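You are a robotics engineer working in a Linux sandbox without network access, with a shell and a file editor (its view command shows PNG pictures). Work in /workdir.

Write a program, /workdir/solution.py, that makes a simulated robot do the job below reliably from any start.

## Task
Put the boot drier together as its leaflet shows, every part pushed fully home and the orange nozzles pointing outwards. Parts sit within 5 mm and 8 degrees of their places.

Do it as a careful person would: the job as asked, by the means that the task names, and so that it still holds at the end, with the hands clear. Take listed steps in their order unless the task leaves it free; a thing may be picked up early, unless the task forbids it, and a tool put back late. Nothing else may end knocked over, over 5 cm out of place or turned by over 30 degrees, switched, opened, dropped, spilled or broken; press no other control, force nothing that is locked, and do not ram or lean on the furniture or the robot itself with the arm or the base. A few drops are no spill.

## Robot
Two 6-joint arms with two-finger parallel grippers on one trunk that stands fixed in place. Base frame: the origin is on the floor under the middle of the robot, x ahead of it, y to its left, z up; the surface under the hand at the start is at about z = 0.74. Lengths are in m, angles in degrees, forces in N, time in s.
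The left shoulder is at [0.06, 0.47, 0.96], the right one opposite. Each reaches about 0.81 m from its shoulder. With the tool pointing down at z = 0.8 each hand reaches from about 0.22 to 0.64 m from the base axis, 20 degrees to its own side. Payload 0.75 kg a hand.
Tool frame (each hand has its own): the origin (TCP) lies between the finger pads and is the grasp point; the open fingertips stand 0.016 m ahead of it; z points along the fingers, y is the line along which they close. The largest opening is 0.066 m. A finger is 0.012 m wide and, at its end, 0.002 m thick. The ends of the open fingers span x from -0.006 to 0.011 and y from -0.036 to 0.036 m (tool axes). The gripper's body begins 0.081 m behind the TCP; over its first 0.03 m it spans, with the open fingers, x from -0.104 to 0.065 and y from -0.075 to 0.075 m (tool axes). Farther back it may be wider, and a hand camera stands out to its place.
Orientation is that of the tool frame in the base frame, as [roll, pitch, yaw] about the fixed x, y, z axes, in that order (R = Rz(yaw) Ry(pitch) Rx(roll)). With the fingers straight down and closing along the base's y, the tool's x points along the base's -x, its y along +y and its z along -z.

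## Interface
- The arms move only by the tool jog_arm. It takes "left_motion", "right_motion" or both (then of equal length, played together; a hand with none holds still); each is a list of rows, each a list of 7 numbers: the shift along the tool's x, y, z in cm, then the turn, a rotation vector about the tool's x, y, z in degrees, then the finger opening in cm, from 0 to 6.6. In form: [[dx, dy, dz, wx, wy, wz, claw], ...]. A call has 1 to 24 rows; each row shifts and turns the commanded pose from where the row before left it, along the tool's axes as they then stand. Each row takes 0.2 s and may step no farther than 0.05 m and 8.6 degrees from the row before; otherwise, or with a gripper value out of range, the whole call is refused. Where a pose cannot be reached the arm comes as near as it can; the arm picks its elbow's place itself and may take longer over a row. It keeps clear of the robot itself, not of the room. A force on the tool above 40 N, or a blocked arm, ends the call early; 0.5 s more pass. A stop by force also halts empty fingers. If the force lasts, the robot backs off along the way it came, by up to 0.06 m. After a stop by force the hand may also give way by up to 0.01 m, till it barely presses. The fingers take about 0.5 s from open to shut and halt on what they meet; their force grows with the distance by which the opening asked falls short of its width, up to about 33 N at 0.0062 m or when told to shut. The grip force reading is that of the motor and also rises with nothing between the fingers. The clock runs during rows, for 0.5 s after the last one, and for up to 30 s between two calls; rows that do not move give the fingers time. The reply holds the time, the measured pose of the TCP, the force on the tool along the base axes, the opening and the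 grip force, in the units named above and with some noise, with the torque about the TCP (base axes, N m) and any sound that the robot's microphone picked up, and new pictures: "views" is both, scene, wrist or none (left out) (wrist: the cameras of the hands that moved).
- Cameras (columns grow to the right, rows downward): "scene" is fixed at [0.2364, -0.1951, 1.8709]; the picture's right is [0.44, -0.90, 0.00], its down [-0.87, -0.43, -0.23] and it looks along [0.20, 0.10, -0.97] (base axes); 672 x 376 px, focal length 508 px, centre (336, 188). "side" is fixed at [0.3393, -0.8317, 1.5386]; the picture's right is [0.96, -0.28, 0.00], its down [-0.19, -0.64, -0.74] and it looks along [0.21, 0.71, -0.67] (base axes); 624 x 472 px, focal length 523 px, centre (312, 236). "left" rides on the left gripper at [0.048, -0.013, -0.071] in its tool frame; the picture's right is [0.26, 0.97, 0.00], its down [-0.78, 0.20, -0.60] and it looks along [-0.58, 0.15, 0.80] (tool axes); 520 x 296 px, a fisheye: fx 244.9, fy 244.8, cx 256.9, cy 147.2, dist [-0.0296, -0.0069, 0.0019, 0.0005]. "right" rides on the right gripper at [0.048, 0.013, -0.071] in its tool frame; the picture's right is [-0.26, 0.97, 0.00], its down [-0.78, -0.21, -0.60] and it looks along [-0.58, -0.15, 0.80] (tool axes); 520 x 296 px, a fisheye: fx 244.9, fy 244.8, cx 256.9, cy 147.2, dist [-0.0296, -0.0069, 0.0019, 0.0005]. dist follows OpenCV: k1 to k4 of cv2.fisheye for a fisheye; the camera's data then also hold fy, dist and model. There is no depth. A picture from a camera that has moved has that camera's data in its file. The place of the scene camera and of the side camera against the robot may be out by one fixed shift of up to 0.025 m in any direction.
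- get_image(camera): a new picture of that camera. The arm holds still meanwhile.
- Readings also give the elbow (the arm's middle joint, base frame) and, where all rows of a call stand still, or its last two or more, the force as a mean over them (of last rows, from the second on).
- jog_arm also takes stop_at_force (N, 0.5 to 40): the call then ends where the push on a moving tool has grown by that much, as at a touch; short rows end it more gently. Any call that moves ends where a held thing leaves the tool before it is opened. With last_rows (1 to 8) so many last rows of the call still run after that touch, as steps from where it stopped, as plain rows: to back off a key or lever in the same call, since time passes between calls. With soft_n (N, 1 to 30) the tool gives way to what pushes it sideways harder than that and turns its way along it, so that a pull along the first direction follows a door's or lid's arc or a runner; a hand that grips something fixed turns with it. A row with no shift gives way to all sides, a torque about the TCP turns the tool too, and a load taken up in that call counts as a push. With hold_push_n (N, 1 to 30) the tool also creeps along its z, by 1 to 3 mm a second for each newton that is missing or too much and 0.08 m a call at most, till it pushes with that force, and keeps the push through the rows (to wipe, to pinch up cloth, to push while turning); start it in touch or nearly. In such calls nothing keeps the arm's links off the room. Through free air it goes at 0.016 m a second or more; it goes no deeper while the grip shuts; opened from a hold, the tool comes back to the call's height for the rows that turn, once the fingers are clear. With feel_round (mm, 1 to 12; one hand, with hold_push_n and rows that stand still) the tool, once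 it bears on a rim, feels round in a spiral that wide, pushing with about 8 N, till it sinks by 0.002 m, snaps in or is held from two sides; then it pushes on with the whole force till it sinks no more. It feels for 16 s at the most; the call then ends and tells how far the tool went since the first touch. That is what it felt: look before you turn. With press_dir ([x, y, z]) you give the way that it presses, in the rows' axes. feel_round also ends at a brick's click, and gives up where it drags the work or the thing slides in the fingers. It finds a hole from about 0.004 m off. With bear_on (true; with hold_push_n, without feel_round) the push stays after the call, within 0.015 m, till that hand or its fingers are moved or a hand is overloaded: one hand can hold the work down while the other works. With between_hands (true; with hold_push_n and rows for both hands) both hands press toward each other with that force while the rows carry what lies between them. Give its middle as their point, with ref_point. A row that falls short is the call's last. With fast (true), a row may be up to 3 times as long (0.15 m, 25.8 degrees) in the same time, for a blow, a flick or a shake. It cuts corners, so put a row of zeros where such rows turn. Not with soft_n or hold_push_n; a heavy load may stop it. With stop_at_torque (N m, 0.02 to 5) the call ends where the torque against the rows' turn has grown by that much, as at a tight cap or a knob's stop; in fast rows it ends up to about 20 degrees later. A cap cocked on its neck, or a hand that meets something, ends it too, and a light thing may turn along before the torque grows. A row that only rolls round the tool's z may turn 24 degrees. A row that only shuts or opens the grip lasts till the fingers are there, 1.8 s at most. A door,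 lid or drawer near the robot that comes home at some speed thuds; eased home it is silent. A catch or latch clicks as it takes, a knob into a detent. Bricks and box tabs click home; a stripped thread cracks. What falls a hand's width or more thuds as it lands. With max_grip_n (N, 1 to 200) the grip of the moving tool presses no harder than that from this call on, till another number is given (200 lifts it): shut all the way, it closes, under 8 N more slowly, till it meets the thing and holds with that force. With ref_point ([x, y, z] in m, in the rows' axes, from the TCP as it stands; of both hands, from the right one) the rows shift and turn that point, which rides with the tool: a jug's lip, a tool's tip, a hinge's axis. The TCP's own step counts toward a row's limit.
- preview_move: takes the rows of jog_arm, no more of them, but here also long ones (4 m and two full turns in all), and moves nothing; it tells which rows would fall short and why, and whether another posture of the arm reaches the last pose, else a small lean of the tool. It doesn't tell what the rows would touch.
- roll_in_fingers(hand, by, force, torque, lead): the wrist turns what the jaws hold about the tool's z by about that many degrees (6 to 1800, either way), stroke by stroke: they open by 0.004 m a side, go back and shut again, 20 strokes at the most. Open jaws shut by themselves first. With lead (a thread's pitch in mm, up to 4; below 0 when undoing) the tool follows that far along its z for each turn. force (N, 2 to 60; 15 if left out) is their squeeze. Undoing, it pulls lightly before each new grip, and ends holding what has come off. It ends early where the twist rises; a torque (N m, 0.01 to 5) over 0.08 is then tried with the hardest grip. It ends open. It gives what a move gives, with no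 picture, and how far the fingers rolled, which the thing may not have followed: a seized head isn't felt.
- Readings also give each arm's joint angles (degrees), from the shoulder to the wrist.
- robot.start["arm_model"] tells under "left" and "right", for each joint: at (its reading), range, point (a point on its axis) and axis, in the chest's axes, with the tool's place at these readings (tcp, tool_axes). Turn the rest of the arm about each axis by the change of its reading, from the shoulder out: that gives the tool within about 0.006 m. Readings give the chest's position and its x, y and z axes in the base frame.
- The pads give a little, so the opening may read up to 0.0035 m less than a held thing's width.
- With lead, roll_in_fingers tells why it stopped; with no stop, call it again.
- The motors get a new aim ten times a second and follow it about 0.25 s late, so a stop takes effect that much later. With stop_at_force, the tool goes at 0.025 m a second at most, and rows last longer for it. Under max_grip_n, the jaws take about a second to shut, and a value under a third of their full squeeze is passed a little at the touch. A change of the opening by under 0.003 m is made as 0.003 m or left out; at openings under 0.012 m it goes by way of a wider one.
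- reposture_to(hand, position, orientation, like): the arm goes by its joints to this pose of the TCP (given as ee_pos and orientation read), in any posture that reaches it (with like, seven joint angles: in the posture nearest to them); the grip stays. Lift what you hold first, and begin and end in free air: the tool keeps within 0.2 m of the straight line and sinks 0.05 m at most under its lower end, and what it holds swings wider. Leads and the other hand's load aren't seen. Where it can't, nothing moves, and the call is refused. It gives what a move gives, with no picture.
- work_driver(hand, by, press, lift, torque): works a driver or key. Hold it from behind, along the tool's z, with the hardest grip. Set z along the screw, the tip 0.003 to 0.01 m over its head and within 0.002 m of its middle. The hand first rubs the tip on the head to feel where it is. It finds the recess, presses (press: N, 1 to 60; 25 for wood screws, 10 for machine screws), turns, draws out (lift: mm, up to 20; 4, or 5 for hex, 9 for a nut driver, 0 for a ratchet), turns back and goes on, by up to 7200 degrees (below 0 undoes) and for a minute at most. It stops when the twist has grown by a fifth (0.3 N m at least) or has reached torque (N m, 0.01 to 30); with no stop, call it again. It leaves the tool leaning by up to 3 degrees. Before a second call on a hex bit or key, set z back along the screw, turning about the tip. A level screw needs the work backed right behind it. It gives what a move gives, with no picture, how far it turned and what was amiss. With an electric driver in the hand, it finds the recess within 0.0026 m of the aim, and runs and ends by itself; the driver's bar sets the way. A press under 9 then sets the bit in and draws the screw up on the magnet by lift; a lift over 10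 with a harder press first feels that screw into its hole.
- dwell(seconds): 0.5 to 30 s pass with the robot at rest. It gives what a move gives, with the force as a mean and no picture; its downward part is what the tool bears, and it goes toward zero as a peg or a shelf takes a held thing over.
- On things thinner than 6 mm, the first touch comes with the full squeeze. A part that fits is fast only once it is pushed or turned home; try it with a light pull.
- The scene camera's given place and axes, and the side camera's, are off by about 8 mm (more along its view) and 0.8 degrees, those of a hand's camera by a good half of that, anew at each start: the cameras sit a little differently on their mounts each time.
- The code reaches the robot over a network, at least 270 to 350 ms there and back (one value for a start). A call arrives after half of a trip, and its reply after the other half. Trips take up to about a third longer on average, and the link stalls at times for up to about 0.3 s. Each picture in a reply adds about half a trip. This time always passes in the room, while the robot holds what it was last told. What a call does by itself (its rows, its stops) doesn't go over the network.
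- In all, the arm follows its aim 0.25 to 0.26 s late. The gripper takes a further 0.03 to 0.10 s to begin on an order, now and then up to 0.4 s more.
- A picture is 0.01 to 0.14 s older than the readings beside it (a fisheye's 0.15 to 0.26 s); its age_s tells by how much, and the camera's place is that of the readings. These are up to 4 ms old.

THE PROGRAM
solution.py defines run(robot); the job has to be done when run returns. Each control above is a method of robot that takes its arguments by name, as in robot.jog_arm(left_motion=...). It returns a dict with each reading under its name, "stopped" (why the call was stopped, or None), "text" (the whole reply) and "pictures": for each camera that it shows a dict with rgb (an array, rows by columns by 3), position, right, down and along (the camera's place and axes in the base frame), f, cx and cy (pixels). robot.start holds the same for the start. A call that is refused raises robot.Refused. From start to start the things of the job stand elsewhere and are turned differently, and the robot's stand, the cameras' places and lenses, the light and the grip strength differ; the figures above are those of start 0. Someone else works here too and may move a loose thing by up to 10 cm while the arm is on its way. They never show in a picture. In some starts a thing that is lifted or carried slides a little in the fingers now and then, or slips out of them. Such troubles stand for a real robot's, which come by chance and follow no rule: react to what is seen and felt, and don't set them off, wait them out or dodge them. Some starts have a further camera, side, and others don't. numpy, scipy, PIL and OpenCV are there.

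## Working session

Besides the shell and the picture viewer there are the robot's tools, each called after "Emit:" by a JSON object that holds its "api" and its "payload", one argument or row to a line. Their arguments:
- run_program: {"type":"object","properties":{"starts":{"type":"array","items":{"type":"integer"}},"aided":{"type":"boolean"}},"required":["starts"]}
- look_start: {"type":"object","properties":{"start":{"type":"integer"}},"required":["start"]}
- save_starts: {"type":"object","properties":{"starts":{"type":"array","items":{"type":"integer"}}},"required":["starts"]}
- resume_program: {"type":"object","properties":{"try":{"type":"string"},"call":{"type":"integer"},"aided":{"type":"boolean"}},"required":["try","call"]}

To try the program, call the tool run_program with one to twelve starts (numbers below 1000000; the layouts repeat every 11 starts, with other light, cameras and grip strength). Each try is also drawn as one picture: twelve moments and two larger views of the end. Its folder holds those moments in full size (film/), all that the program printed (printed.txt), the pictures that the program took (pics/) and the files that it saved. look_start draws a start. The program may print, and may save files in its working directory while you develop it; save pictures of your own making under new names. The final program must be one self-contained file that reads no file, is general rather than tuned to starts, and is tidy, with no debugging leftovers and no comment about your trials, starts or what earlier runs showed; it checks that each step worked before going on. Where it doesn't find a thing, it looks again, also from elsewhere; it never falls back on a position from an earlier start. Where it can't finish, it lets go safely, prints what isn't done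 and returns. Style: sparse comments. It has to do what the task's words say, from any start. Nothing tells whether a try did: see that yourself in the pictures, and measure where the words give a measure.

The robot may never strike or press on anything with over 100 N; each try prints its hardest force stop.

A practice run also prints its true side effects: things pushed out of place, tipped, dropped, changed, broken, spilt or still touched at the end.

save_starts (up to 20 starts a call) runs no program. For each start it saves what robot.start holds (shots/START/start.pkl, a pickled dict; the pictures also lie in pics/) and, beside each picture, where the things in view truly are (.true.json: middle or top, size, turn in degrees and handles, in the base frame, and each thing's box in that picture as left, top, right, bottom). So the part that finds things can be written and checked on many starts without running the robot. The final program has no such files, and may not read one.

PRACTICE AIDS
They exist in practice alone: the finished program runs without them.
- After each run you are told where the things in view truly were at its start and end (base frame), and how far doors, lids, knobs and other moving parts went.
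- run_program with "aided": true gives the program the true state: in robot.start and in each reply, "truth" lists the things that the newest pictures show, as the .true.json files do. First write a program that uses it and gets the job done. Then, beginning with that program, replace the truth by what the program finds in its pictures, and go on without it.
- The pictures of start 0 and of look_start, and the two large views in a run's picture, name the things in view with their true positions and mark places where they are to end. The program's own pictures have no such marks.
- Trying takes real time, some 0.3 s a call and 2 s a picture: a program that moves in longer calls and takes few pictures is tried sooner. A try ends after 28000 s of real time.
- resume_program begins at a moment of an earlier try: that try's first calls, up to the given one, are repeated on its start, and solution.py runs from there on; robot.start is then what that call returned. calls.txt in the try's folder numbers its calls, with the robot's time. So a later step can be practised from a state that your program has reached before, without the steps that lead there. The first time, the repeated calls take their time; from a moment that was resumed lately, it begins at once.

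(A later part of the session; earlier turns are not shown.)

Emit:
{"api": "run_program", "payload": {
  "starts": [110,111,112,113,114,115,116,117,118,119,120]
}}

```text
start 110: the program ran to its end; ended at 1115 s after 520 calls; force stops 0; side effects: none; picture: runs/043_start110/film.png
truly, at the start (base frame, m): boot drier base middle [0.587, 0.042, 0.777], turned -83.0 degrees; long pipe middle [0.582, 0.335, 0.823], turned -89.0 degrees; short pipe middle [0.492, 0.334, 0.788], turned -89.0 degrees; boot nozzle middle [0.526, -0.228, 0.783], turned -84.0 degrees; glove paddle middle [0.442, -0.241, 0.788], turned -84.0 degrees; long pipe middle [0.583, 0.245, 0.823], turned -89.0 degrees; short pipe middle [0.493, 0.244, 0.788], turned -89.0 degrees; boot nozzle middle [0.537, -0.333, 0.783], turned -84.0 degrees; glove paddle middle [0.467, -0.325, 0.788], turned -45.0 degrees; charcoal filter middle [0.631, -0.273, 0.774], turned -84.0 degrees; pipe tray middle [0.538, 0.289, 0.746], turned -89.0 degrees
truly, at the end (base frame, m): boot drier base middle [0.283, -0.004, 0.777], turned -90.0 degrees; long pipe middle [0.327, -0.074, 0.876], turned -90.0 degrees; short pipe middle [0.248, 0.066, 0.841], turned 90.0 degrees; boot nozzle middle [0.328, 0.079, 0.976], turned 89.0 degrees; glove paddle middle [0.247, -0.074, 0.911], turned -91.0 degrees; long pipe middle [0.328, 0.065, 0.876], turned 90.0 degrees; short pipe middle [0.247, -0.074, 0.841], turned -90.0 degrees; boot nozzle middle [0.327, -0.088, 0.976], turned -90.0 degrees; glove paddle middle [0.248, 0.066, 0.911], turned -90.0 degrees; charcoal filter middle [0.287, -0.005, 0.79], turned -90.0 degrees; teal towel middle [0.555, 0.592, 0.761], its own corners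 [[0.572, 0.6, 0.743], [0.666, 0.631, 0.754], [0.521, 0.617, 0.777], [0.407, 0.65, 0.743]], 24% lying open; yellow t-shirt middle [0.583, -0.551, 0.772], its own corners (two of the hem, then the upper outer ends) [[0.504, -0.555, 0.741], [0.576, -0.547, 0.741], [0.632, -0.649, 0.741], [0.528, -0.474, 0.741]], the middle of its top edge [0.667, -0.573, 0.745], 21% lying open

start 111: the program ran to its end; ended at 1049 s after 468 calls; force stops 0; side effects: none; picture: runs/043_start111/film.png
truly, at the start (base frame, m): boot drier base middle [0.588, 0.067, 0.777], turned -95.0 degrees; long pipe middle [0.595, 0.379, 0.823], turned -84.0 degrees; short pipe middle [0.506, 0.369, 0.788], turned -84.0 degrees; boot nozzle middle [0.521, -0.146, 0.783], turned -90.0 degrees; glove paddle middle [0.436, -0.149, 0.788], turned -90.0 degrees; long pipe middle [0.605, 0.289, 0.823], turned -84.0 degrees; short pipe middle [0.515, 0.28, 0.788], turned -84.0 degrees; boot nozzle middle [0.619, -0.272, 0.783], turned 22.0 degrees; glove paddle middle [0.466, -0.367, 0.784], turned 113.0 degrees; charcoal filter middle [0.621, -0.202, 0.774], turned -90.0 degrees; nozzle tray middle [0.531, -0.202, 0.748], turned -90.0 degrees; pipe tray middle [0.555, 0.329, 0.746], turned -84.0 degrees
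truly, at the end (base frame, m): boot drier base middle [0.288, -0.009, 0.777], turned -91.0 degrees; long pipe middle [0.331, -0.079, 0.876], turned -91.0 degrees; short pipe middle [0.253, 0.062, 0.841], turned 89.0 degrees; boot nozzle middle [0.331, -0.093, 0.976], turned -91.0 degrees; glove paddle middle [0.251, -0.079, 0.911], turned -91.0 degrees; long pipe middle [0.333, 0.06, 0.876], turned -91.0 degrees; short pipe middle [0.251, -0.079, 0.841], turned -91.0 degrees; boot nozzle middle [0.333, 0.074, 0.976], turned 89.0 degrees; glove paddle middle [0.253, 0.062, 0.911], turned -91.0 degrees; charcoal filter middle [0.292, -0.01, 0.79], turned -91.0 degrees; yellow t-shirt middle [0.583, -0.501, 0.772], its own corners (two of the hem, then the upper outer ends) [[0.504, -0.505, 0.741], [0.576, -0.497, 0.741], [0.632, -0.599, 0.741], [0.528, -0.424, 0.741]], the middle of its top edge [0.667, -0.523, 0.745], 21% lying open; teal towel middle [0.555, 0.642, 0.761], its own corners [[0.572, 0.65, 0.743], [0.666, 0.681, 0.754], [0.521, 0.667, 0.777], [0.407, 0.7, 0.743]], 24% lying open

start 112: the program ran to its end; ended at 1080 s after 502 calls; force stops 0; side effects: none; picture: runs/043_start112/film.png
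truly, at the start (base frame, m): boot drier base middle [0.594, 0.043, 0.777], turned -98.0 degrees; long pipe middle [0.603, 0.343, 0.823], turned -100.0 degrees; short pipe middle [0.515, 0.359, 0.788], turned -100.0 degrees; boot nozzle middle [0.535, -0.205, 0.783], turned -98.0 degrees; glove paddle middle [0.45, -0.198, 0.788], turned -98.0 degrees; long pipe middle [0.587, 0.254, 0.823], turned -100.0 degrees; short pipe middle [0.499, 0.27, 0.788], turned -100.0 degrees; boot nozzle middle [0.542, -0.341, 0.783], turned -33.0 degrees; glove paddle middle [0.649, -0.341, 0.788], turned 89.0 degrees; charcoal filter middle [0.626, -0.274, 0.774], turned -98.0 degrees; nozzle tray middle [0.537, -0.262, 0.748], turned -98.0 degrees; pipe tray middle [0.551, 0.307, 0.746], turned -100.0 degrees
truly, at the end (base frame, m): boot drier base middle [0.288, -0.007, 0.777], turned -89.0 degrees; long pipe middle [0.333, -0.076, 0.876], turned -89.0 degrees; short pipe middle [0.25, 0.062, 0.841], turned 91.0 degrees; boot nozzle middle [0.333, -0.09, 0.976], turned -89.0 degrees; glove paddle middle [0.25, 0.062, 0.911], turned -89.0 degrees; long pipe middle [0.33, 0.063, 0.876], turned 91.0 degrees; short pipe middle [0.253, -0.078, 0.841], turned 92.0 degrees; boot nozzle middle [0.329, 0.077, 0.976], turned 91.0 degrees; glove paddle middle [0.253, -0.078, 0.911], turned 92.0 degrees; charcoal filter middle [0.292, -0.007, 0.79], turned -89.0 degrees; yellow t-shirt middle [0.583, -0.551, 0.772], its own corners (two of the hem, then the upper outer ends) [[0.504, -0.555, 0.741], [0.576, -0.547, 0.741], [0.632, -0.649, 0.741], [0.528, -0.474, 0.741]], the middle of its top edge [0.667, -0.573, 0.745], 21% lying open; teal towel middle [0.555, 0.592, 0.761],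 its own corners [[0.572, 0.6, 0.743], [0.666, 0.631, 0.754], [0.521, 0.617, 0.777], [0.407, 0.65, 0.743]], 24% lying open

start 113: the program ran to its end; ended at 1201 s after 571 calls; force stops 0; side effects: none; picture: runs/043_start113/film.png
truly, at the start (base frame, m): boot drier base middle [0.579, 0.127, 0.777], turned -90.0 degrees; long pipe middle [0.602, 0.412, 0.823], turned -93.0 degrees; short pipe middle [0.512, 0.416, 0.788], turned -93.0 degrees; boot nozzle middle [0.551, -0.1, 0.783], turned -92.0 degrees; glove paddle middle [0.465, -0.102, 0.788], turned -92.0 degrees; long pipe middle [0.597, 0.322, 0.823], turned -93.0 degrees; short pipe middle [0.507, 0.326, 0.788], turned -93.0 degrees; boot nozzle middle [0.68, -0.21, 0.783], turned -5.0 degrees; glove paddle middle [0.474, -0.306, 0.784], turned 126.0 degrees; charcoal filter middle [0.649, -0.159, 0.774], turned -92.0 degrees; pipe tray middle [0.555, 0.369, 0.746], turned -93.0 degrees; yellow t-shirt middle [0.583, -0.451, 0.772], its own corners (two of the hem, then the upper outer ends) [[0.504, -0.455, 0.741], [0.576, -0.447, 0.741], [0.632, -0.549, 0.741], [0.528, -0.374, 0.741]], the middle of its top edge [0.667, -0.473, 0.745], 21% lying open
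truly, at the end (base frame, m): boot drier base middle [0.288, -0.014, 0.777], turned -91.0 degrees; long pipe middle [0.331, -0.085, 0.876], turned -91.0 degrees; short pipe middle [0.253, 0.056, 0.841], turned 89.0 degrees; boot nozzle middle [0.331, -0.099, 0.976], turned -91.0 degrees; glove paddle middle [0.254, 0.056, 0.911], turned -91.0 degrees; long pipe middle [0.333, 0.055, 0.876], turned -91.0 degrees; short pipe middle [0.251, -0.084, 0.841], turned 89.0 degrees; boot nozzle middle [0.333, 0.068, 0.976], turned 89.0 degrees; glove paddle middle [0.252, -0.084, 0.911], turned -91.0 degrees; charcoal filter middle [0.292, -0.015, 0.79], turned 89.0 degrees; yellow t-shirt middle [0.583, -0.451, 0.772], its own corners (two of the hem, then the upper outer ends) [[0.504, -0.455, 0.741], [0.576, -0.447, 0.741], [0.632, -0.549, 0.741], [0.528, -0.374, 0.741]], the middle of its top edge [0.667, -0.473, 0.745], 21% lying open; pipe tray middle [0.555, 0.369, 0.746], turned -93.0 degrees
the right arm did not get there: something is in its way

start 114: the program ran to its end; ended at 1163 s after 542 calls; force stops 0; side effects: none; picture: runs/043_start114/film.png
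truly, at the start (base frame, m): boot drier base middle [0.598, 0.129, 0.777], turned -88.0 degrees; long pipe middle [0.602, 0.423, 0.823], turned -99.0 degrees; short pipe middle [0.513, 0.437, 0.788], turned -99.0 degrees; boot nozzle middle [0.524, -0.111, 0.783], turned -91.0 degrees; glove paddle middle [0.439, -0.113, 0.788], turned -91.0 degrees; long pipe middle [0.588, 0.334, 0.823], turned -99.0 degrees; short pipe middle [0.499, 0.348, 0.788], turned -99.0 degrees; boot nozzle middle [0.631, -0.241, 0.783], turned 75.0 degrees; glove paddle middle [0.539, -0.236, 0.788], turned -117.0 degrees; charcoal filter middle [0.623, -0.169, 0.774], turned -91.0 degrees; yellow t-shirt middle [0.583, -0.451, 0.772], its own corners (two of the hem, then the upper outer ends) [[0.504, -0.455, 0.741], [0.576, -0.447, 0.741], [0.632, -0.549, 0.741], [0.528, -0.374, 0.741]], the middle of its top edge [0.667, -0.473, 0.745], 21% lying open; pipe tray middle [0.55, 0.386, 0.746], turned -99.0 degrees
truly, at the end (base frame, m): boot drier base middle [0.282, -0.005, 0.777], turned -90.0 degrees; long pipe middle [0.326, -0.075, 0.876], turned -90.0 degrees; short pipe middle [0.246, 0.065, 0.841], turned 90.0 degrees; boot nozzle middle [0.325, -0.089, 0.976], turned -90.0 degrees; glove paddle middle [0.246, -0.075, 0.911], turned -90.0 degrees; long pipe middle [0.326, 0.065, 0.876], turned -90.0 degrees; short pipe middle [0.246, -0.075, 0.841], turned 90.0 degrees; boot nozzle middle [0.326, 0.078, 0.976], turned 90.0 degrees; glove paddle middle [0.246, 0.065, 0.911], turned -90.0 degrees; charcoal filter middle [0.286, -0.005, 0.79], turned 90.0 degrees; yellow t-shirt middle [0.583, -0.45, 0.771], its own corners (two of the hem, then the upper outer ends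) [[0.504, -0.455, 0.741], [0.576, -0.447, 0.741], [0.632, -0.549, 0.741], [0.528, -0.374, 0.741]], the middle of its top edge [0.667, -0.473, 0.745], 21% lying open; pipe tray middle [0.55, 0.386, 0.746], turned -99.0 degrees
the filter jammed on its way home

start 115: the program ran to its end; ended at 1021 s after 470 calls; force stops 0; side effects: none; picture: runs/043_start115/film.png
truly, at the start (base frame, m): boot drier base middle [0.58, -0.015, 0.777], turned -95.0 degrees; long pipe middle [0.603, 0.32, 0.823], turned -94.0 degrees; short pipe middle [0.513, 0.327, 0.788], turned -94.0 degrees; boot nozzle middle [0.556, -0.253, 0.783], turned -89.0 degrees; glove paddle middle [0.471, -0.259, 0.788], turned -89.0 degrees; long pipe middle [0.596, 0.23, 0.823], turned -94.0 degrees; short pipe middle [0.506, 0.237, 0.788], turned -94.0 degrees; boot nozzle middle [0.516, -0.464, 0.779], turned 53.0 degrees; glove paddle middle [0.474, -0.363, 0.788], turned -89.0 degrees; charcoal filter middle [0.658, -0.307, 0.774], turned -89.0 degrees; yellow t-shirt middle [0.583, -0.601, 0.772], its own corners (two of the hem, then the upper outer ends) [[0.504, -0.605, 0.741], [0.576, -0.597, 0.741], [0.632, -0.699, 0.741], [0.528, -0.524, 0.741]], the middle of its top edge [0.667, -0.623, 0.745], 21% lying open; teal towel middle [0.555, 0.542, 0.761], its own corners [[0.572, 0.55, 0.743], [0.666, 0.581, 0.754], [0.521, 0.567, 0.777], [0.407, 0.6, 0.743]], 24% lying open
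truly, at the end (base frame, m): boot drier base middle [0.281, -0.013, 0.777], turned -92.0 degrees; long pipe middle [0.322, -0.084, 0.876], turned -92.0 degrees; short pipe middle [0.246, 0.058, 0.841], turned 89.0 degrees; boot nozzle middle [0.322, -0.098, 0.976], turned -92.0 degrees; glove paddle middle [0.243, -0.082, 0.911], turned 88.0 degrees; long pipe middle [0.326, 0.056, 0.876], turned -91.0 degrees; short pipe middle [0.243, -0.082, 0.841], turned -92.0 degrees; boot nozzle middle [0.327, 0.07, 0.976], turned 89.0 degrees; glove paddle middle [0.246, 0.058, 0.911], turned -91.0 degrees; charcoal filter middle [0.285, -0.013, 0.79], turned 88.0 degrees; teal towel middle [0.555, 0.542, 0.761], its own corners [[0.572, 0.55, 0.743], [0.666, 0.581, 0.754], [0.521, 0.567, 0.777], [0.407, 0.6, 0.743]], 24% lying open; yellow t-shirt middle [0.583, -0.601, 0.772], its own corners (two of the hem, then the upper outer ends) [[0.504, -0.605, 0.741], [0.576, -0.597, 0.741], [0.632, -0.699, 0.741], [0.528, -0.524, 0.741]], the middle of its top edge [0.667, -0.623, 0.745], 21% lying open

start 116: the program ran to its end; ended at 1122 s after 511 calls; force stops 0; side effects: none; picture: runs/043_start116/film.png
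truly, at the start (base frame, m): boot drier base middle [0.584, 0.104, 0.777], turned -84.0 degrees; long pipe middle [0.602, 0.396, 0.823], turned -97.0 degrees; short pipe middle [0.512, 0.407, 0.788], turned -97.0 degrees; boot nozzle middle [0.555, -0.104, 0.783], turned -90.0 degrees; glove paddle middle [0.47, -0.108, 0.788], turned -90.0 degrees; long pipe middle [0.591, 0.307, 0.823], turned -97.0 degrees; short pipe middle [0.501, 0.318, 0.788], turned -97.0 degrees; boot nozzle middle [0.47, -0.207, 0.783], turned -147.0 degrees; glove paddle middle [0.473, -0.319, 0.784], turned 97.0 degrees; charcoal filter middle [0.655, -0.16, 0.774], turned -90.0 degrees; nozzle tray middle [0.565, -0.16, 0.748], turned -90.0 degrees
truly, at the end (base frame, m): boot drier base middle [0.292, -0.011, 0.777], turned -91.0 degrees; long pipe middle [0.335, -0.082, 0.876], turned -91.0 degrees; short pipe middle [0.255, -0.081, 0.841], turned 89.0 degrees; boot nozzle middle [0.335, -0.096, 0.976], turned -91.0 degrees; glove paddle middle [0.255, -0.081, 0.911], turned 89.0 degrees; long pipe middle [0.336, 0.058, 0.876], turned -90.0 degrees; short pipe middle [0.256, 0.059, 0.841], turned 90.0 degrees; boot nozzle middle [0.336, 0.072, 0.976], turned 90.0 degrees; glove paddle middle [0.257, 0.06, 0.911], turned 90.0 degrees; charcoal filter middle [0.296, -0.012, 0.79], turned -90.0 degrees; yellow t-shirt middle [0.583, -0.451, 0.772], its own corners (two of the hem, then the upper outer ends) [[0.504, -0.455, 0.741], [0.576, -0.447, 0.741], [0.632, -0.549, 0.741], [0.528, -0.374, 0.741]], the middle of its top edge [0.667, -0.473, 0.745], 21% lying open; pipe tray middle [0.551, 0.357, 0.746], turned -97.0 degrees

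start 117: the program ran to its end; ended at 1186 s after 552 calls; force stops 0; side effects: none; picture: runs/043_start117/film.png
truly, at the start (base frame, m): boot drier base middle [0.582, 0.045, 0.777], turned -88.0 degrees; long pipe middle [0.595, 0.373, 0.823], turned -98.0 degrees; short pipe middle [0.506, 0.386, 0.788], turned -98.0 degrees; boot nozzle middle [0.529, -0.219, 0.783], turned -86.0 degrees; glove paddle middle [0.445, -0.228, 0.788], turned -86.0 degrees; long pipe middle [0.583, 0.284, 0.823], turned -98.0 degrees; short pipe middle [0.494, 0.297, 0.788], turned -98.0 degrees; boot nozzle middle [0.542, -0.309, 0.783], turned 86.0 degrees; glove paddle middle [0.61, -0.33, 0.788], turned -92.0 degrees; charcoal filter middle [0.632, -0.268, 0.774], turned -86.0 degrees; nozzle tray middle [0.543, -0.274, 0.748], turned -86.0 degrees; pipe tray middle [0.544, 0.335, 0.746], turned -98.0 degrees
truly, at the end (base frame, m): boot drier base middle [0.284, -0.008, 0.777], turned -90.0 degrees; long pipe middle [0.329, -0.078, 0.876], turned -90.0 degrees; short pipe middle [0.248, 0.062, 0.841], turned 91.0 degrees; boot nozzle middle [0.327, 0.076, 0.976], turned 90.0 degrees; glove paddle middle [0.248, 0.062, 0.911], turned -89.0 degrees; long pipe middle [0.327, 0.062, 0.876], turned -90.0 degrees; short pipe middle [0.249, -0.079, 0.841], turned 90.0 degrees; boot nozzle middle [0.328, -0.092, 0.976], turned -90.0 degrees; glove paddle middle [0.249, -0.079, 0.911], turned -90.0 degrees; charcoal filter middle [0.289, -0.008, 0.79], turned 91.0 degrees; yellow t-shirt middle [0.583, -0.551, 0.772], its own corners (two of the hem, then the upper outer ends) [[0.504, -0.555, 0.741], [0.576, -0.547, 0.741], [0.632, -0.649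, 0.741], [0.528, -0.474, 0.741]], the middle of its top edge [0.667, -0.573, 0.745], 21% lying open; teal towel middle [0.555, 0.592, 0.761], its own corners [[0.572, 0.6, 0.743], [0.666, 0.631, 0.754], [0.521, 0.617, 0.777], [0.407, 0.65, 0.743]], 24% lying open; pipe tray middle [0.544, 0.335, 0.746], turned -98.0 degrees

start 118: the program ran to its end; ended at 1137 s after 515 calls; force stops 0; side effects: none; picture: runs/043_start118/film.png
truly, at the start (base frame, m): boot drier base middle [0.582, -0.062, 0.777], turned -84.0 degrees; long pipe middle [0.595, 0.264, 0.823], turned -94.0 degrees; short pipe middle [0.505, 0.271, 0.788], turned -94.0 degrees; boot nozzle middle [0.555, -0.304, 0.783], turned -90.0 degrees; glove paddle middle [0.47, -0.308, 0.788], turned -90.0 degrees; long pipe middle [0.588, 0.174, 0.823], turned -94.0 degrees; short pipe middle [0.498, 0.181, 0.788], turned -94.0 degrees; boot nozzle middle [0.534, -0.407, 0.783], turned 73.0 degrees; glove paddle middle [0.574, -0.52, 0.784], turned -129.0 degrees; charcoal filter middle [0.655, -0.36, 0.774], turned -90.0 degrees; nozzle tray middle [0.565, -0.36, 0.748], turned -90.0 degrees; pipe tray middle [0.546, 0.223, 0.746], turned -94.0 degrees
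truly, at the end (base frame, m): boot drier base middle [0.293, -0.02, 0.777], turned -92.0 degrees; long pipe middle [0.335, -0.091, 0.876], turned -92.0 degrees; short pipe middle [0.255, -0.088, 0.841], turned -92.0 degrees; boot nozzle middle [0.334, -0.105, 0.976], turned -91.0 degrees; glove paddle middle [0.259, 0.052, 0.911], turned 88.0 degrees; long pipe middle [0.34, 0.049, 0.876], turned -91.0 degrees; short pipe middle [0.26, 0.052, 0.841], turned -92.0 degrees; boot nozzle middle [0.34, 0.062, 0.976], turned 89.0 degrees; glove paddle middle [0.255, -0.089, 0.911], turned 88.0 degrees; charcoal filter middle [0.297, -0.02, 0.79], turned 87.0 degrees; teal towel middle [0.555, 0.492, 0.761], its own corners [[0.572, 0.5, 0.743], [0.666, 0.531, 0.754], [0.521, 0.517, 0.777], [0.407, 0.55, 0.743]], 24% lying open; nozzle tray middle [0.565, -0.36, 0.748], turned -90.0 degrees

start 119: the program ran to its end; ended at 989 s after 465 calls; force stops 0; side effects: none; picture: runs/043_start119/film.png
truly, at the start (base frame, m): boot drier base middle [0.599, 0.036, 0.777], turned -76.0 degrees; long pipe middle [0.585, 0.362, 0.823], turned -90.0 degrees; short pipe middle [0.495, 0.361, 0.788], turned -90.0 degrees; boot nozzle middle [0.552, -0.209, 0.783], turned -87.0 degrees; glove paddle middle [0.468, -0.218, 0.788], turned -87.0 degrees; long pipe middle [0.585, 0.272, 0.823], turned -90.0 degrees; short pipe middle [0.495, 0.271, 0.788], turned -90.0 degrees; boot nozzle middle [0.524, -0.402, 0.764], turned -172.0 degrees; glove paddle middle [0.663, -0.321, 0.788], turned 89.0 degrees; charcoal filter middle [0.655, -0.26, 0.774], turned -87.0 degrees; yellow t-shirt middle [0.583, -0.551, 0.772], its own corners (two of the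 hem, then the upper outer ends) [[0.504, -0.555, 0.741], [0.576, -0.547, 0.741], [0.632, -0.649, 0.741], [0.528, -0.474, 0.741]], the middle of its top edge [0.667, -0.573, 0.745], 21% lying open; pipe tray middle [0.54, 0.317, 0.746], turned -90.0 degrees
truly, at the end (base frame, m): boot drier base middle [0.286, -0.009, 0.777], turned -91.0 degrees; long pipe middle [0.329, -0.08, 0.876], turned -91.0 degrees; short pipe middle [0.25, 0.061, 0.841], turned 90.0 degrees; boot nozzle middle [0.328, -0.093, 0.976], turned -90.0 degrees; glove paddle middle [0.251, 0.06, 0.911], turned -90.0 degrees; long pipe middle [0.33, 0.06, 0.876], turned 89.0 degrees; short pipe middle [0.249, -0.079, 0.841], turned 90.0 degrees; boot nozzle middle [0.33, 0.074, 0.976], turned 89.0 degrees; glove paddle middle [0.249, -0.079, 0.911], turned 90.0 degrees; charcoal filter middle [0.29, -0.009, 0.79], turned 90.0 degrees; teal towel middle [0.555, 0.592, 0.761], its own corners [[0.572, 0.6, 0.743], [0.666, 0.631, 0.754], [0.521, 0.617, 0.777], [0.407, 0.65, 0.743]], 24% lying open; yellow t-shirt middle [0.583, -0.551, 0.772], its own corners (two of the hem, then the upper outer ends) [[0.504, -0.555, 0.741], [0.576, -0.547, 0.741], [0.632, -0.649, 0.741], [0.528, -0.474, 0.741]], the middle of its top edge [0.667, -0.573, 0.745], 21% lying open; pipe tray middle [0.54, 0.317, 0.746], turned -90.0 degrees

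start 120: the program ran to its end; ended at 1328 s after 633 calls; force stops 0; side effects: none; picture: runs/043_start120/film.png
truly, at the start (base frame, m): boot drier base middle [0.601, 0.133, 0.777], turned -94.0 degrees; long pipe middle [0.605, 0.479, 0.823], turned -99.0 degrees; short pipe middle [0.516, 0.493, 0.788], turned -99.0 degrees; boot nozzle middle [0.555, -0.104, 0.783], turned -90.0 degrees; glove paddle middle [0.47, -0.108, 0.788], turned -90.0 degrees; long pipe middle [0.591, 0.39, 0.823], turned -99.0 degrees; short pipe middle [0.502, 0.404, 0.788], turned -99.0 degrees; boot nozzle middle [0.537, -0.222, 0.783], turned -63.0 degrees; glove paddle middle [0.483, -0.328, 0.784], turned 51.0 degrees; charcoal filter middle [0.655, -0.16, 0.774], turned -90.0 degrees; pipe tray middle [0.553, 0.442, 0.746], turned -99.0 degrees; nozzle tray middle [0.565, -0.16, 0.748], turned -90.0 degrees
truly, at the end (base frame, m): boot drier base middle [0.29, -0.013, 0.777], turned -91.0 degrees; long pipe middle [0.335, 0.056, 0.876], turned -91.0 degrees; short pipe middle [0.253, -0.082, 0.841], turned 89.0 degrees; boot nozzle middle [0.332, -0.098, 0.976], turned -92.0 degrees; glove paddle middle [0.255, 0.058, 0.911], turned -91.0 degrees; long pipe middle [0.332, -0.084, 0.876], turned 88.0 degrees; short pipe middle [0.255, 0.058, 0.841], turned 89.0 degrees; boot nozzle middle [0.335, 0.07, 0.976], turned 89.0 degrees; glove paddle middle [0.253, -0.082, 0.911], turned 89.0 degrees; charcoal filter middle [0.294, -0.013, 0.79], turned -90.0 degrees; yellow t-shirt middle [0.583, -0.451, 0.772], its own corners (two of the hem, then the upper outer ends) [[0.504, -0.455, 0.741], [0.576, -0.447, 0.741], [0.632, -0.549, 0.741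], [0.528, -0.374, 0.741]], the middle of its top edge [0.667, -0.473, 0.745], 21% lying open; pipe tray middle [0.553, 0.442, 0.746], turned -99.0 degrees
```

View /workdir/runs/043_start113/film.png

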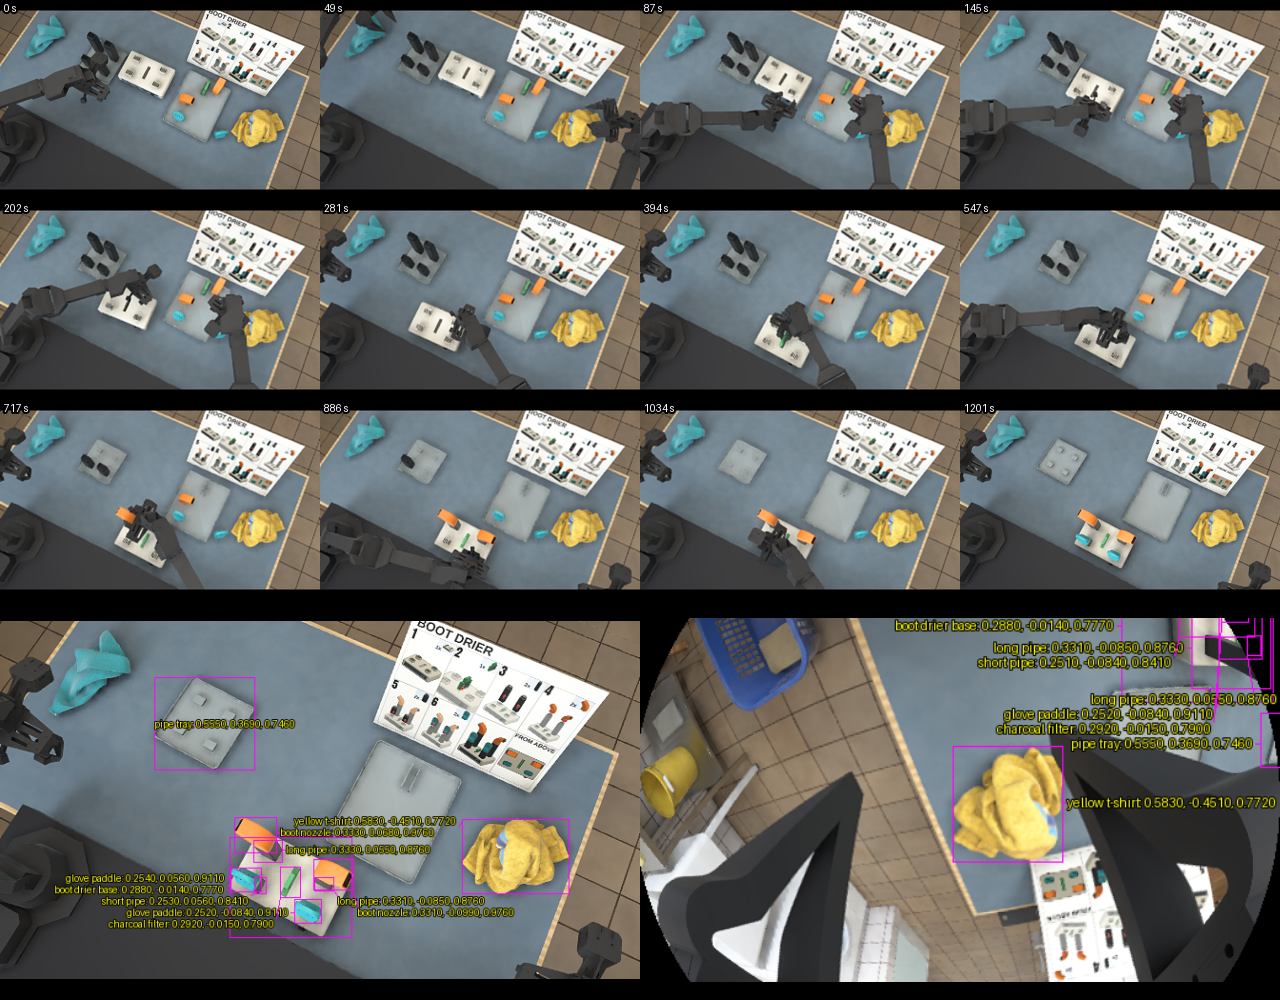

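```bash
cd /workdir && md5sum solution.py && ls runs/043_start113 runs/043_start113/film && ls runs/043_start113/pics | wc -l && head -5 runs/043_start113/calls.txt && for s in $(seq 110 120); do echo "$s: $(cat runs/043_start$s/printed.txt | tr '\n' ';')"; done
```

```text
c83bb60048b767d44ae49785220ab732  solution.py
runs/043_start113:
calls.txt
film
film.png
pics
printed.txt
solution.py

runs/043_start113/film:
00_0s.png
01_49s.png
02_87s.png
03_145s.png
04_202s.png
05_281s.png
06_394s.png
07_547s.png
08_717s.png
09_886s.png
10_1034s.png
11_1201s.png
242
1 1.1 s reposture_to
2 3.8 s jog_arm
3 4.8 s reposture_to
4 8.1 s jog_arm
5 12.0 s jog_arm
110: 
111: 
112: 
113: the right arm did not get there: something is in its way;
114: the filter jammed on its way home;
115: 
116: 
117: 
118: 
119: 
120: 
```

```bash
cd /workdir && md5sum solution.py old/built_v7.py runs/043_start113/solution.py; cat runs/043_start113/printed.txt; grep -n -v "jog_arm\|get_image" runs/043_start113/calls.txt; ls runs/043_start113/pics | grep png | tr '\n' ' '; cat tmp/endcrop.py
```

```text
c83bb60048b767d44ae49785220ab732  solution.py
c83bb60048b767d44ae49785220ab732  old/built_v7.py
c83bb60048b767d44ae49785220ab732  runs/043_start113/solution.py
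the right arm did not get there: something is in its way
1:1 1.1 s reposture_to
3:3 4.8 s reposture_to
39:39 87.4 s reposture_to
71:71 142.5 s reposture_to
87:87 168.8 s reposture_to
118:118 224.4 s reposture_to
208:208 417.4 s reposture_to
240:240 477.1 s reposture_to
290:290 584.3 s reposture_to
335:335 676.9 s reposture_to
371:371 759.6 s reposture_to
417:417 853.9 s reposture_to
446:446 919.6 s reposture_to
524:524 1089.5 s reposture_to
000_left.png 000_right.png 000_scene.png 000_side.png 007_left.png 011_right.png 014_left.png 017_right.png 020_left.png 022_left.png 025_right.png 027_left.png 030_right.png 033_left.png 038_left.png 044_left.png 049_left.png 053_left.png 059_left.png 067_left.png 072_left.png 074_left.png 079_left.png 084_left.png 089_left.png 093_left.png 097_left.png 103_left.png 108_left.png 111_left.png 116_left.png 123_left.png 128_left.png 132_left.png 135_left.png 140_left.png 144_left.png 149_left.png 155_left.png 162_left.png 166_left.png 172_right.png 178_right.png 182_right.png 184_right.png 189_right.png 191_right.png 195_right.png 201_right.png 203_right.png 207_right.png 211_right.png 214_right.png 221_right.png 224_right.png 229_right.png 233_right.png 243_right.png 251_right.png 254_right.png 283_right.png 285_left.png 290_left.png 296_left.png 301_left.png 305_left.png 309_left.png 313_left.png 334_left.png 337_left.png 341_left.png 345_left.png 348_left.png 351_left.png 369_left.png 372_right.png 376_right.png 381_right.png 387_right.png 391_right.png 395_right.png 399_right.png 420_right.png 423_right.png 427_right.png 431_right.png 433_right.png 436_right.png 455_right.png 457_left.png 461_left.png 468_left.png 473_left.png 477_left.png 480_left.png 498_left.png 502_left.png 505_left.png 510_left.png 513_left.png 517_left.png 520_left.png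 536_left.png 538_right.png 542_right.png 546_right.png 550_right.png 555_right.png 559_right.png 579_right.png 584_right.png 588_right.png 594_right.png 597_right.png 601_right.png 605_right.png 618_right.png 621_left.png 623_right.png 625_left.png 627_right.png import cv2,glob,numpy as np,sys
I=[cv2.resize(cv2.imread(sorted(glob.glob(f'/workdir/runs/{d}/film/*.png'))[-1]),(672,376)) for d in sys.argv[1:]]
if len(I)%2: I.append(np.zeros_like(I[0]))
cv2.imwrite('/workdir/tmp/a.png',np.vstack([np.hstack(I[k:k+2]) for k in range(0,len(I),2)]))
```

```bash
cd /workdir && python - <<'E'
import cv2,glob,numpy as np,os
I=[]
for s in range(110,121):
    f=sorted(glob.glob(f'runs/043_start{s}/film/*.png'))
    if not f: print(s,'no film'); continue
    a=cv2.resize(cv2.imread(f[-1]),(560,313)); cv2.putText(a,str(s),(5,22),0,0.8,(0,255,255),2); I.append(a)
while len(I)%3: I.append(np.zeros_like(I[0]))
cv2.imwrite('tmp/ends043.png',np.vstack([np.hstack(I[k:k+3]) for k in range(0,len(I),3)]))
F=[f for f in sorted(glob.glob('runs/043_start113/pics/*_right.png')) if int(os.path.basename(f)[:3])>=170]
I=[]
for f in F:
    a=cv2.resize(cv2.imread(f),(260,148)); cv2.putText(a,os.path.basename(f)[:3],(3,14),0,0.5,(0,255,255),1); I.append(a)
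while len(I)%7: I.append(np.zeros_like(I[0]))
cv2.imwrite('tmp/r113.png',np.vstack([np.hstack(I[k:k+7]) for k in range(0,len(I),7)]))
E
awk '{printf "%s:%s%s ", $1, $2, substr($4,1,1)}' runs/043_start113/calls.txt | cut -c1500-6500
```

```text
.0j 152:294.3g 153:296.3j 154:297.9j 155:300.4j 156:300.8g 157:302.6j 158:303.0g 159:304.9j 160:307.5j 161:309.6j 162:309.9g 163:312.2j 164:314.1j 165:315.8j 166:318.5j 167:318.8g 168:321.2j 169:321.6g 170:323.5j 171:325.2j 172:327.7j 173:328.0g 174:334.1j 175:339.2j 176:339.5g 177:341.4j 178:343.9j 179:344.3g 180:346.6j 181:348.6j 182:350.9j 183:352.6j 184:355.2j 185:355.6g 186:362.6j 187:365.8j 188:366.2g 189:369.2j 190:371.1j 191:372.9j 192:373.3g 193:376.5j 194:378.3j 195:379.8j 196:380.2g 197:382.4j 198:384.3j 199:386.1j 200:387.8j 201:389.5j 202:391.2j 203:394.5j 204:411.7j 205:412.1g 206:414.6j 207:416.3j 208:417.4r 209:420.2j 210:422.5j 211:424.5j 212:424.8g 213:427.1j 214:428.9j 215:429.3g 216:432.4j 217:433.9j 218:435.5j 219:436.8j 220:438.0j 221:441.5j 222:444.2j 223:446.2j 224:447.5j 225:450.6j 226:452.3j 227:453.5j 228:455.4j 229:456.6j 230:458.7j 231:460.4j 232:461.8j 233:465.7j 234:466.9j 235:468.6j 236:470.1j 237:471.4j 238:472.8j 239:475.9j 240:477.1r 241:482.2j 242:482.6g 243:487.3j 244:487.7g 245:489.4j 246:491.8j 247:493.7j 248:494.1g 249:496.6j 250:498.1j 251:499.9j 252:501.6j 253:504.3j 254:504.7g 255:511.3j 256:517.2j 257:518.9j 258:519.2g 259:522.9j 260:524.4j 261:527.0j 262:527.4g 263:530.4j 264:531.9j 265:533.8j 266:534.1g 267:537.6j 268:539.1j 269:540.5j 270:540.9g 271:543.7j 272:545.2j 273:546.9j 274:548.1j 275:549.4j 276:550.6j 277:554.1j 278:556.2j 279:558.0j 280:559.3j 281:562.5j 282:565.6j 283:567.9j 284:573.5j 285:576.4j 286:577.6j 287:579.3j 288:581.8j 289:582.1g 290:584.3r 291:588.5j 292:588.9g 293:591.6j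 294:593.5j 295:595.2j 296:595.5g 297:597.8j 298:599.5j 299:602.2j 300:602.5g 301:607.7j 302:608.0g 303:611.8j 304:613.0j 305:613.4g 306:616.3j 307:618.1j 308:619.6j 309:621.5j 310:622.8j 311:625.9j 312:628.3j 313:630.0j 314:632.4j 315:635.0j 316:636.6j 317:638.3j 318:643.4j 319:644.7j 320:646.3j 321:648.8j 322:649.1g 323:656.0j 324:658.1j 325:658.4g 326:660.1j 327:662.6j 328:664.7j 329:665.0g 330:667.5j 331:669.5j 332:671.1j 333:674.0j 334:674.4g 335:676.9r 336:681.4j 337:687.2j 338:692.2j 339:692.6g 340:696.4j 341:697.8j 342:700.1j 343:700.4g 344:704.0j 345:705.2j 346:707.1j 347:707.5g 348:710.8j 349:712.1j 350:713.3j 351:713.7g 352:717.4j 353:718.9j 354:720.3j 355:721.6j 356:722.8j 357:724.1j 358:725.4j 359:728.7j 360:733.2j 361:735.2j 362:738.3j 363:741.4j 364:744.0j 365:749.7j 366:751.9j 367:753.2j 368:754.9j 369:757.4j 370:757.7g 371:759.6r 372:763.1j 373:763.5g 374:765.2j 375:767.9j 376:769.8j 377:770.2g 378:772.3j 379:773.9j 380:776.6j 381:777.0g 382:782.4j 383:782.7g 384:786.7j 385:789.5j 386:790.0g 387:793.0j 388:794.6j 389:797.1j 390:798.5j 391:800.2j 392:802.2j 393:803.7j 394:807.0j 395:809.5j 396:811.1j 397:813.4j 398:816.2j 399:818.1j 400:823.2j 401:824.4j 402:826.1j 403:828.8j 404:829.1g 405:834.0j 406:834.4g 407:837.1j 408:838.8j 409:840.3j 410:840.7g 411:842.7j 412:844.4j 413:846.5j 414:848.2j 415:850.7j 416:851.0g 417:853.9r 418:858.6j 419:864.9j 420:868.1j 421:868.5g 422:872.1j 423:873.8j 424:875.8j 425:876.2g 426:878.9j 427:880.2j 428:880.5g 429:883.7j 430:885.5j 431:886.8j 432:888.0j 433:889.3j 434:890.5j 435:893.0j 436:895.1j 437:899.3j 438:901.0j 439:903.4j 440:906.3j 441:911.4j 442:912.8j 443:914.5j 444:917.1j 445:917.5g 446:919.6r 447:925.4j 448:928.9j 449:929.2g 450:932.1j 451:932.5g 452:935.0j 453:936.2j 454:937.9j 455:940.6j 456:940.9g 457:948.5j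 458:951.8j 459:952.1g 460:955.6j 461:956.9j 462:959.6j 463:959.9g 464:963.3j 465:964.8j 466:965.2g 467:968.5j 468:970.1j 469:971.4j 470:972.7j 471:976.0j 472:978.4j 473:980.5j 474:982.0j 475:984.2j 476:985.9j 477:989.8j 478:991.0j 479:992.7j 480:995.2j 481:995.5g 482:1001.8j 483:1002.1g 484:1004.1j 485:1006.4j 486:1008.6j 487:1009.0g 488:1011.3j 489:1013.0j 490:1015.7j 491:1016.0g 492:1023.1j 493:1025.8j 494:1030.8j 495:1031.2g 496:1034.5j 497:1036.1j 498:1038.0j 499:1038.4g 500:1041.2j 501:1042.8j 502:1044.1j 503:1044.5g 504:1046.9j 505:1048.7j 506:1050.1j 507:1051.6j 508:1052.9j 509:1054.4j 510:1055.8j 511:1058.5j 512:1061.0j 513:1063.0j 514:1066.3j 515:1069.4j 516:1071.8j 517:1073.5j 518:1079.2j 519:1081.8j 520:1083.1j 521:1084.7j 522:1087.2j 523:1087.6g 524:1089.5r 525:1095.2j 526:1096.5j 527:1096.8g 528:1098.8j 529:1101.3j 530:1102.7j 531:1103.1g 532:1105.4j 533:1107.7j 534:1109.2j 535:1110.8j 536:1113.5j 537:1113.9g 538:1120.9j 539:1125.2j 540:1125.5g 541:1128.9j 542:1130.5j 543:1132.4j 544:1132.8g 545:1135.7j 546:1136.9j 547:1138.2j 548:1138.5g 549:1141.9j 550:1144.5j 551:1148.4j 552:1150.6j 553:1152.5j 554:1154.6j 555:1157.2j 556:1160.5j 557:1161.8j 558:1163.3j 559:1165.8j 560:1166.1g 561:1172.0j 562:1176.1j 563:1176.4g 564:1182.7j 565:1183.1g 566:1186.0j 567:1186.4g 568:1190.6j 569:1190.9g 570:1196.2j 571:1200.6j 
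```

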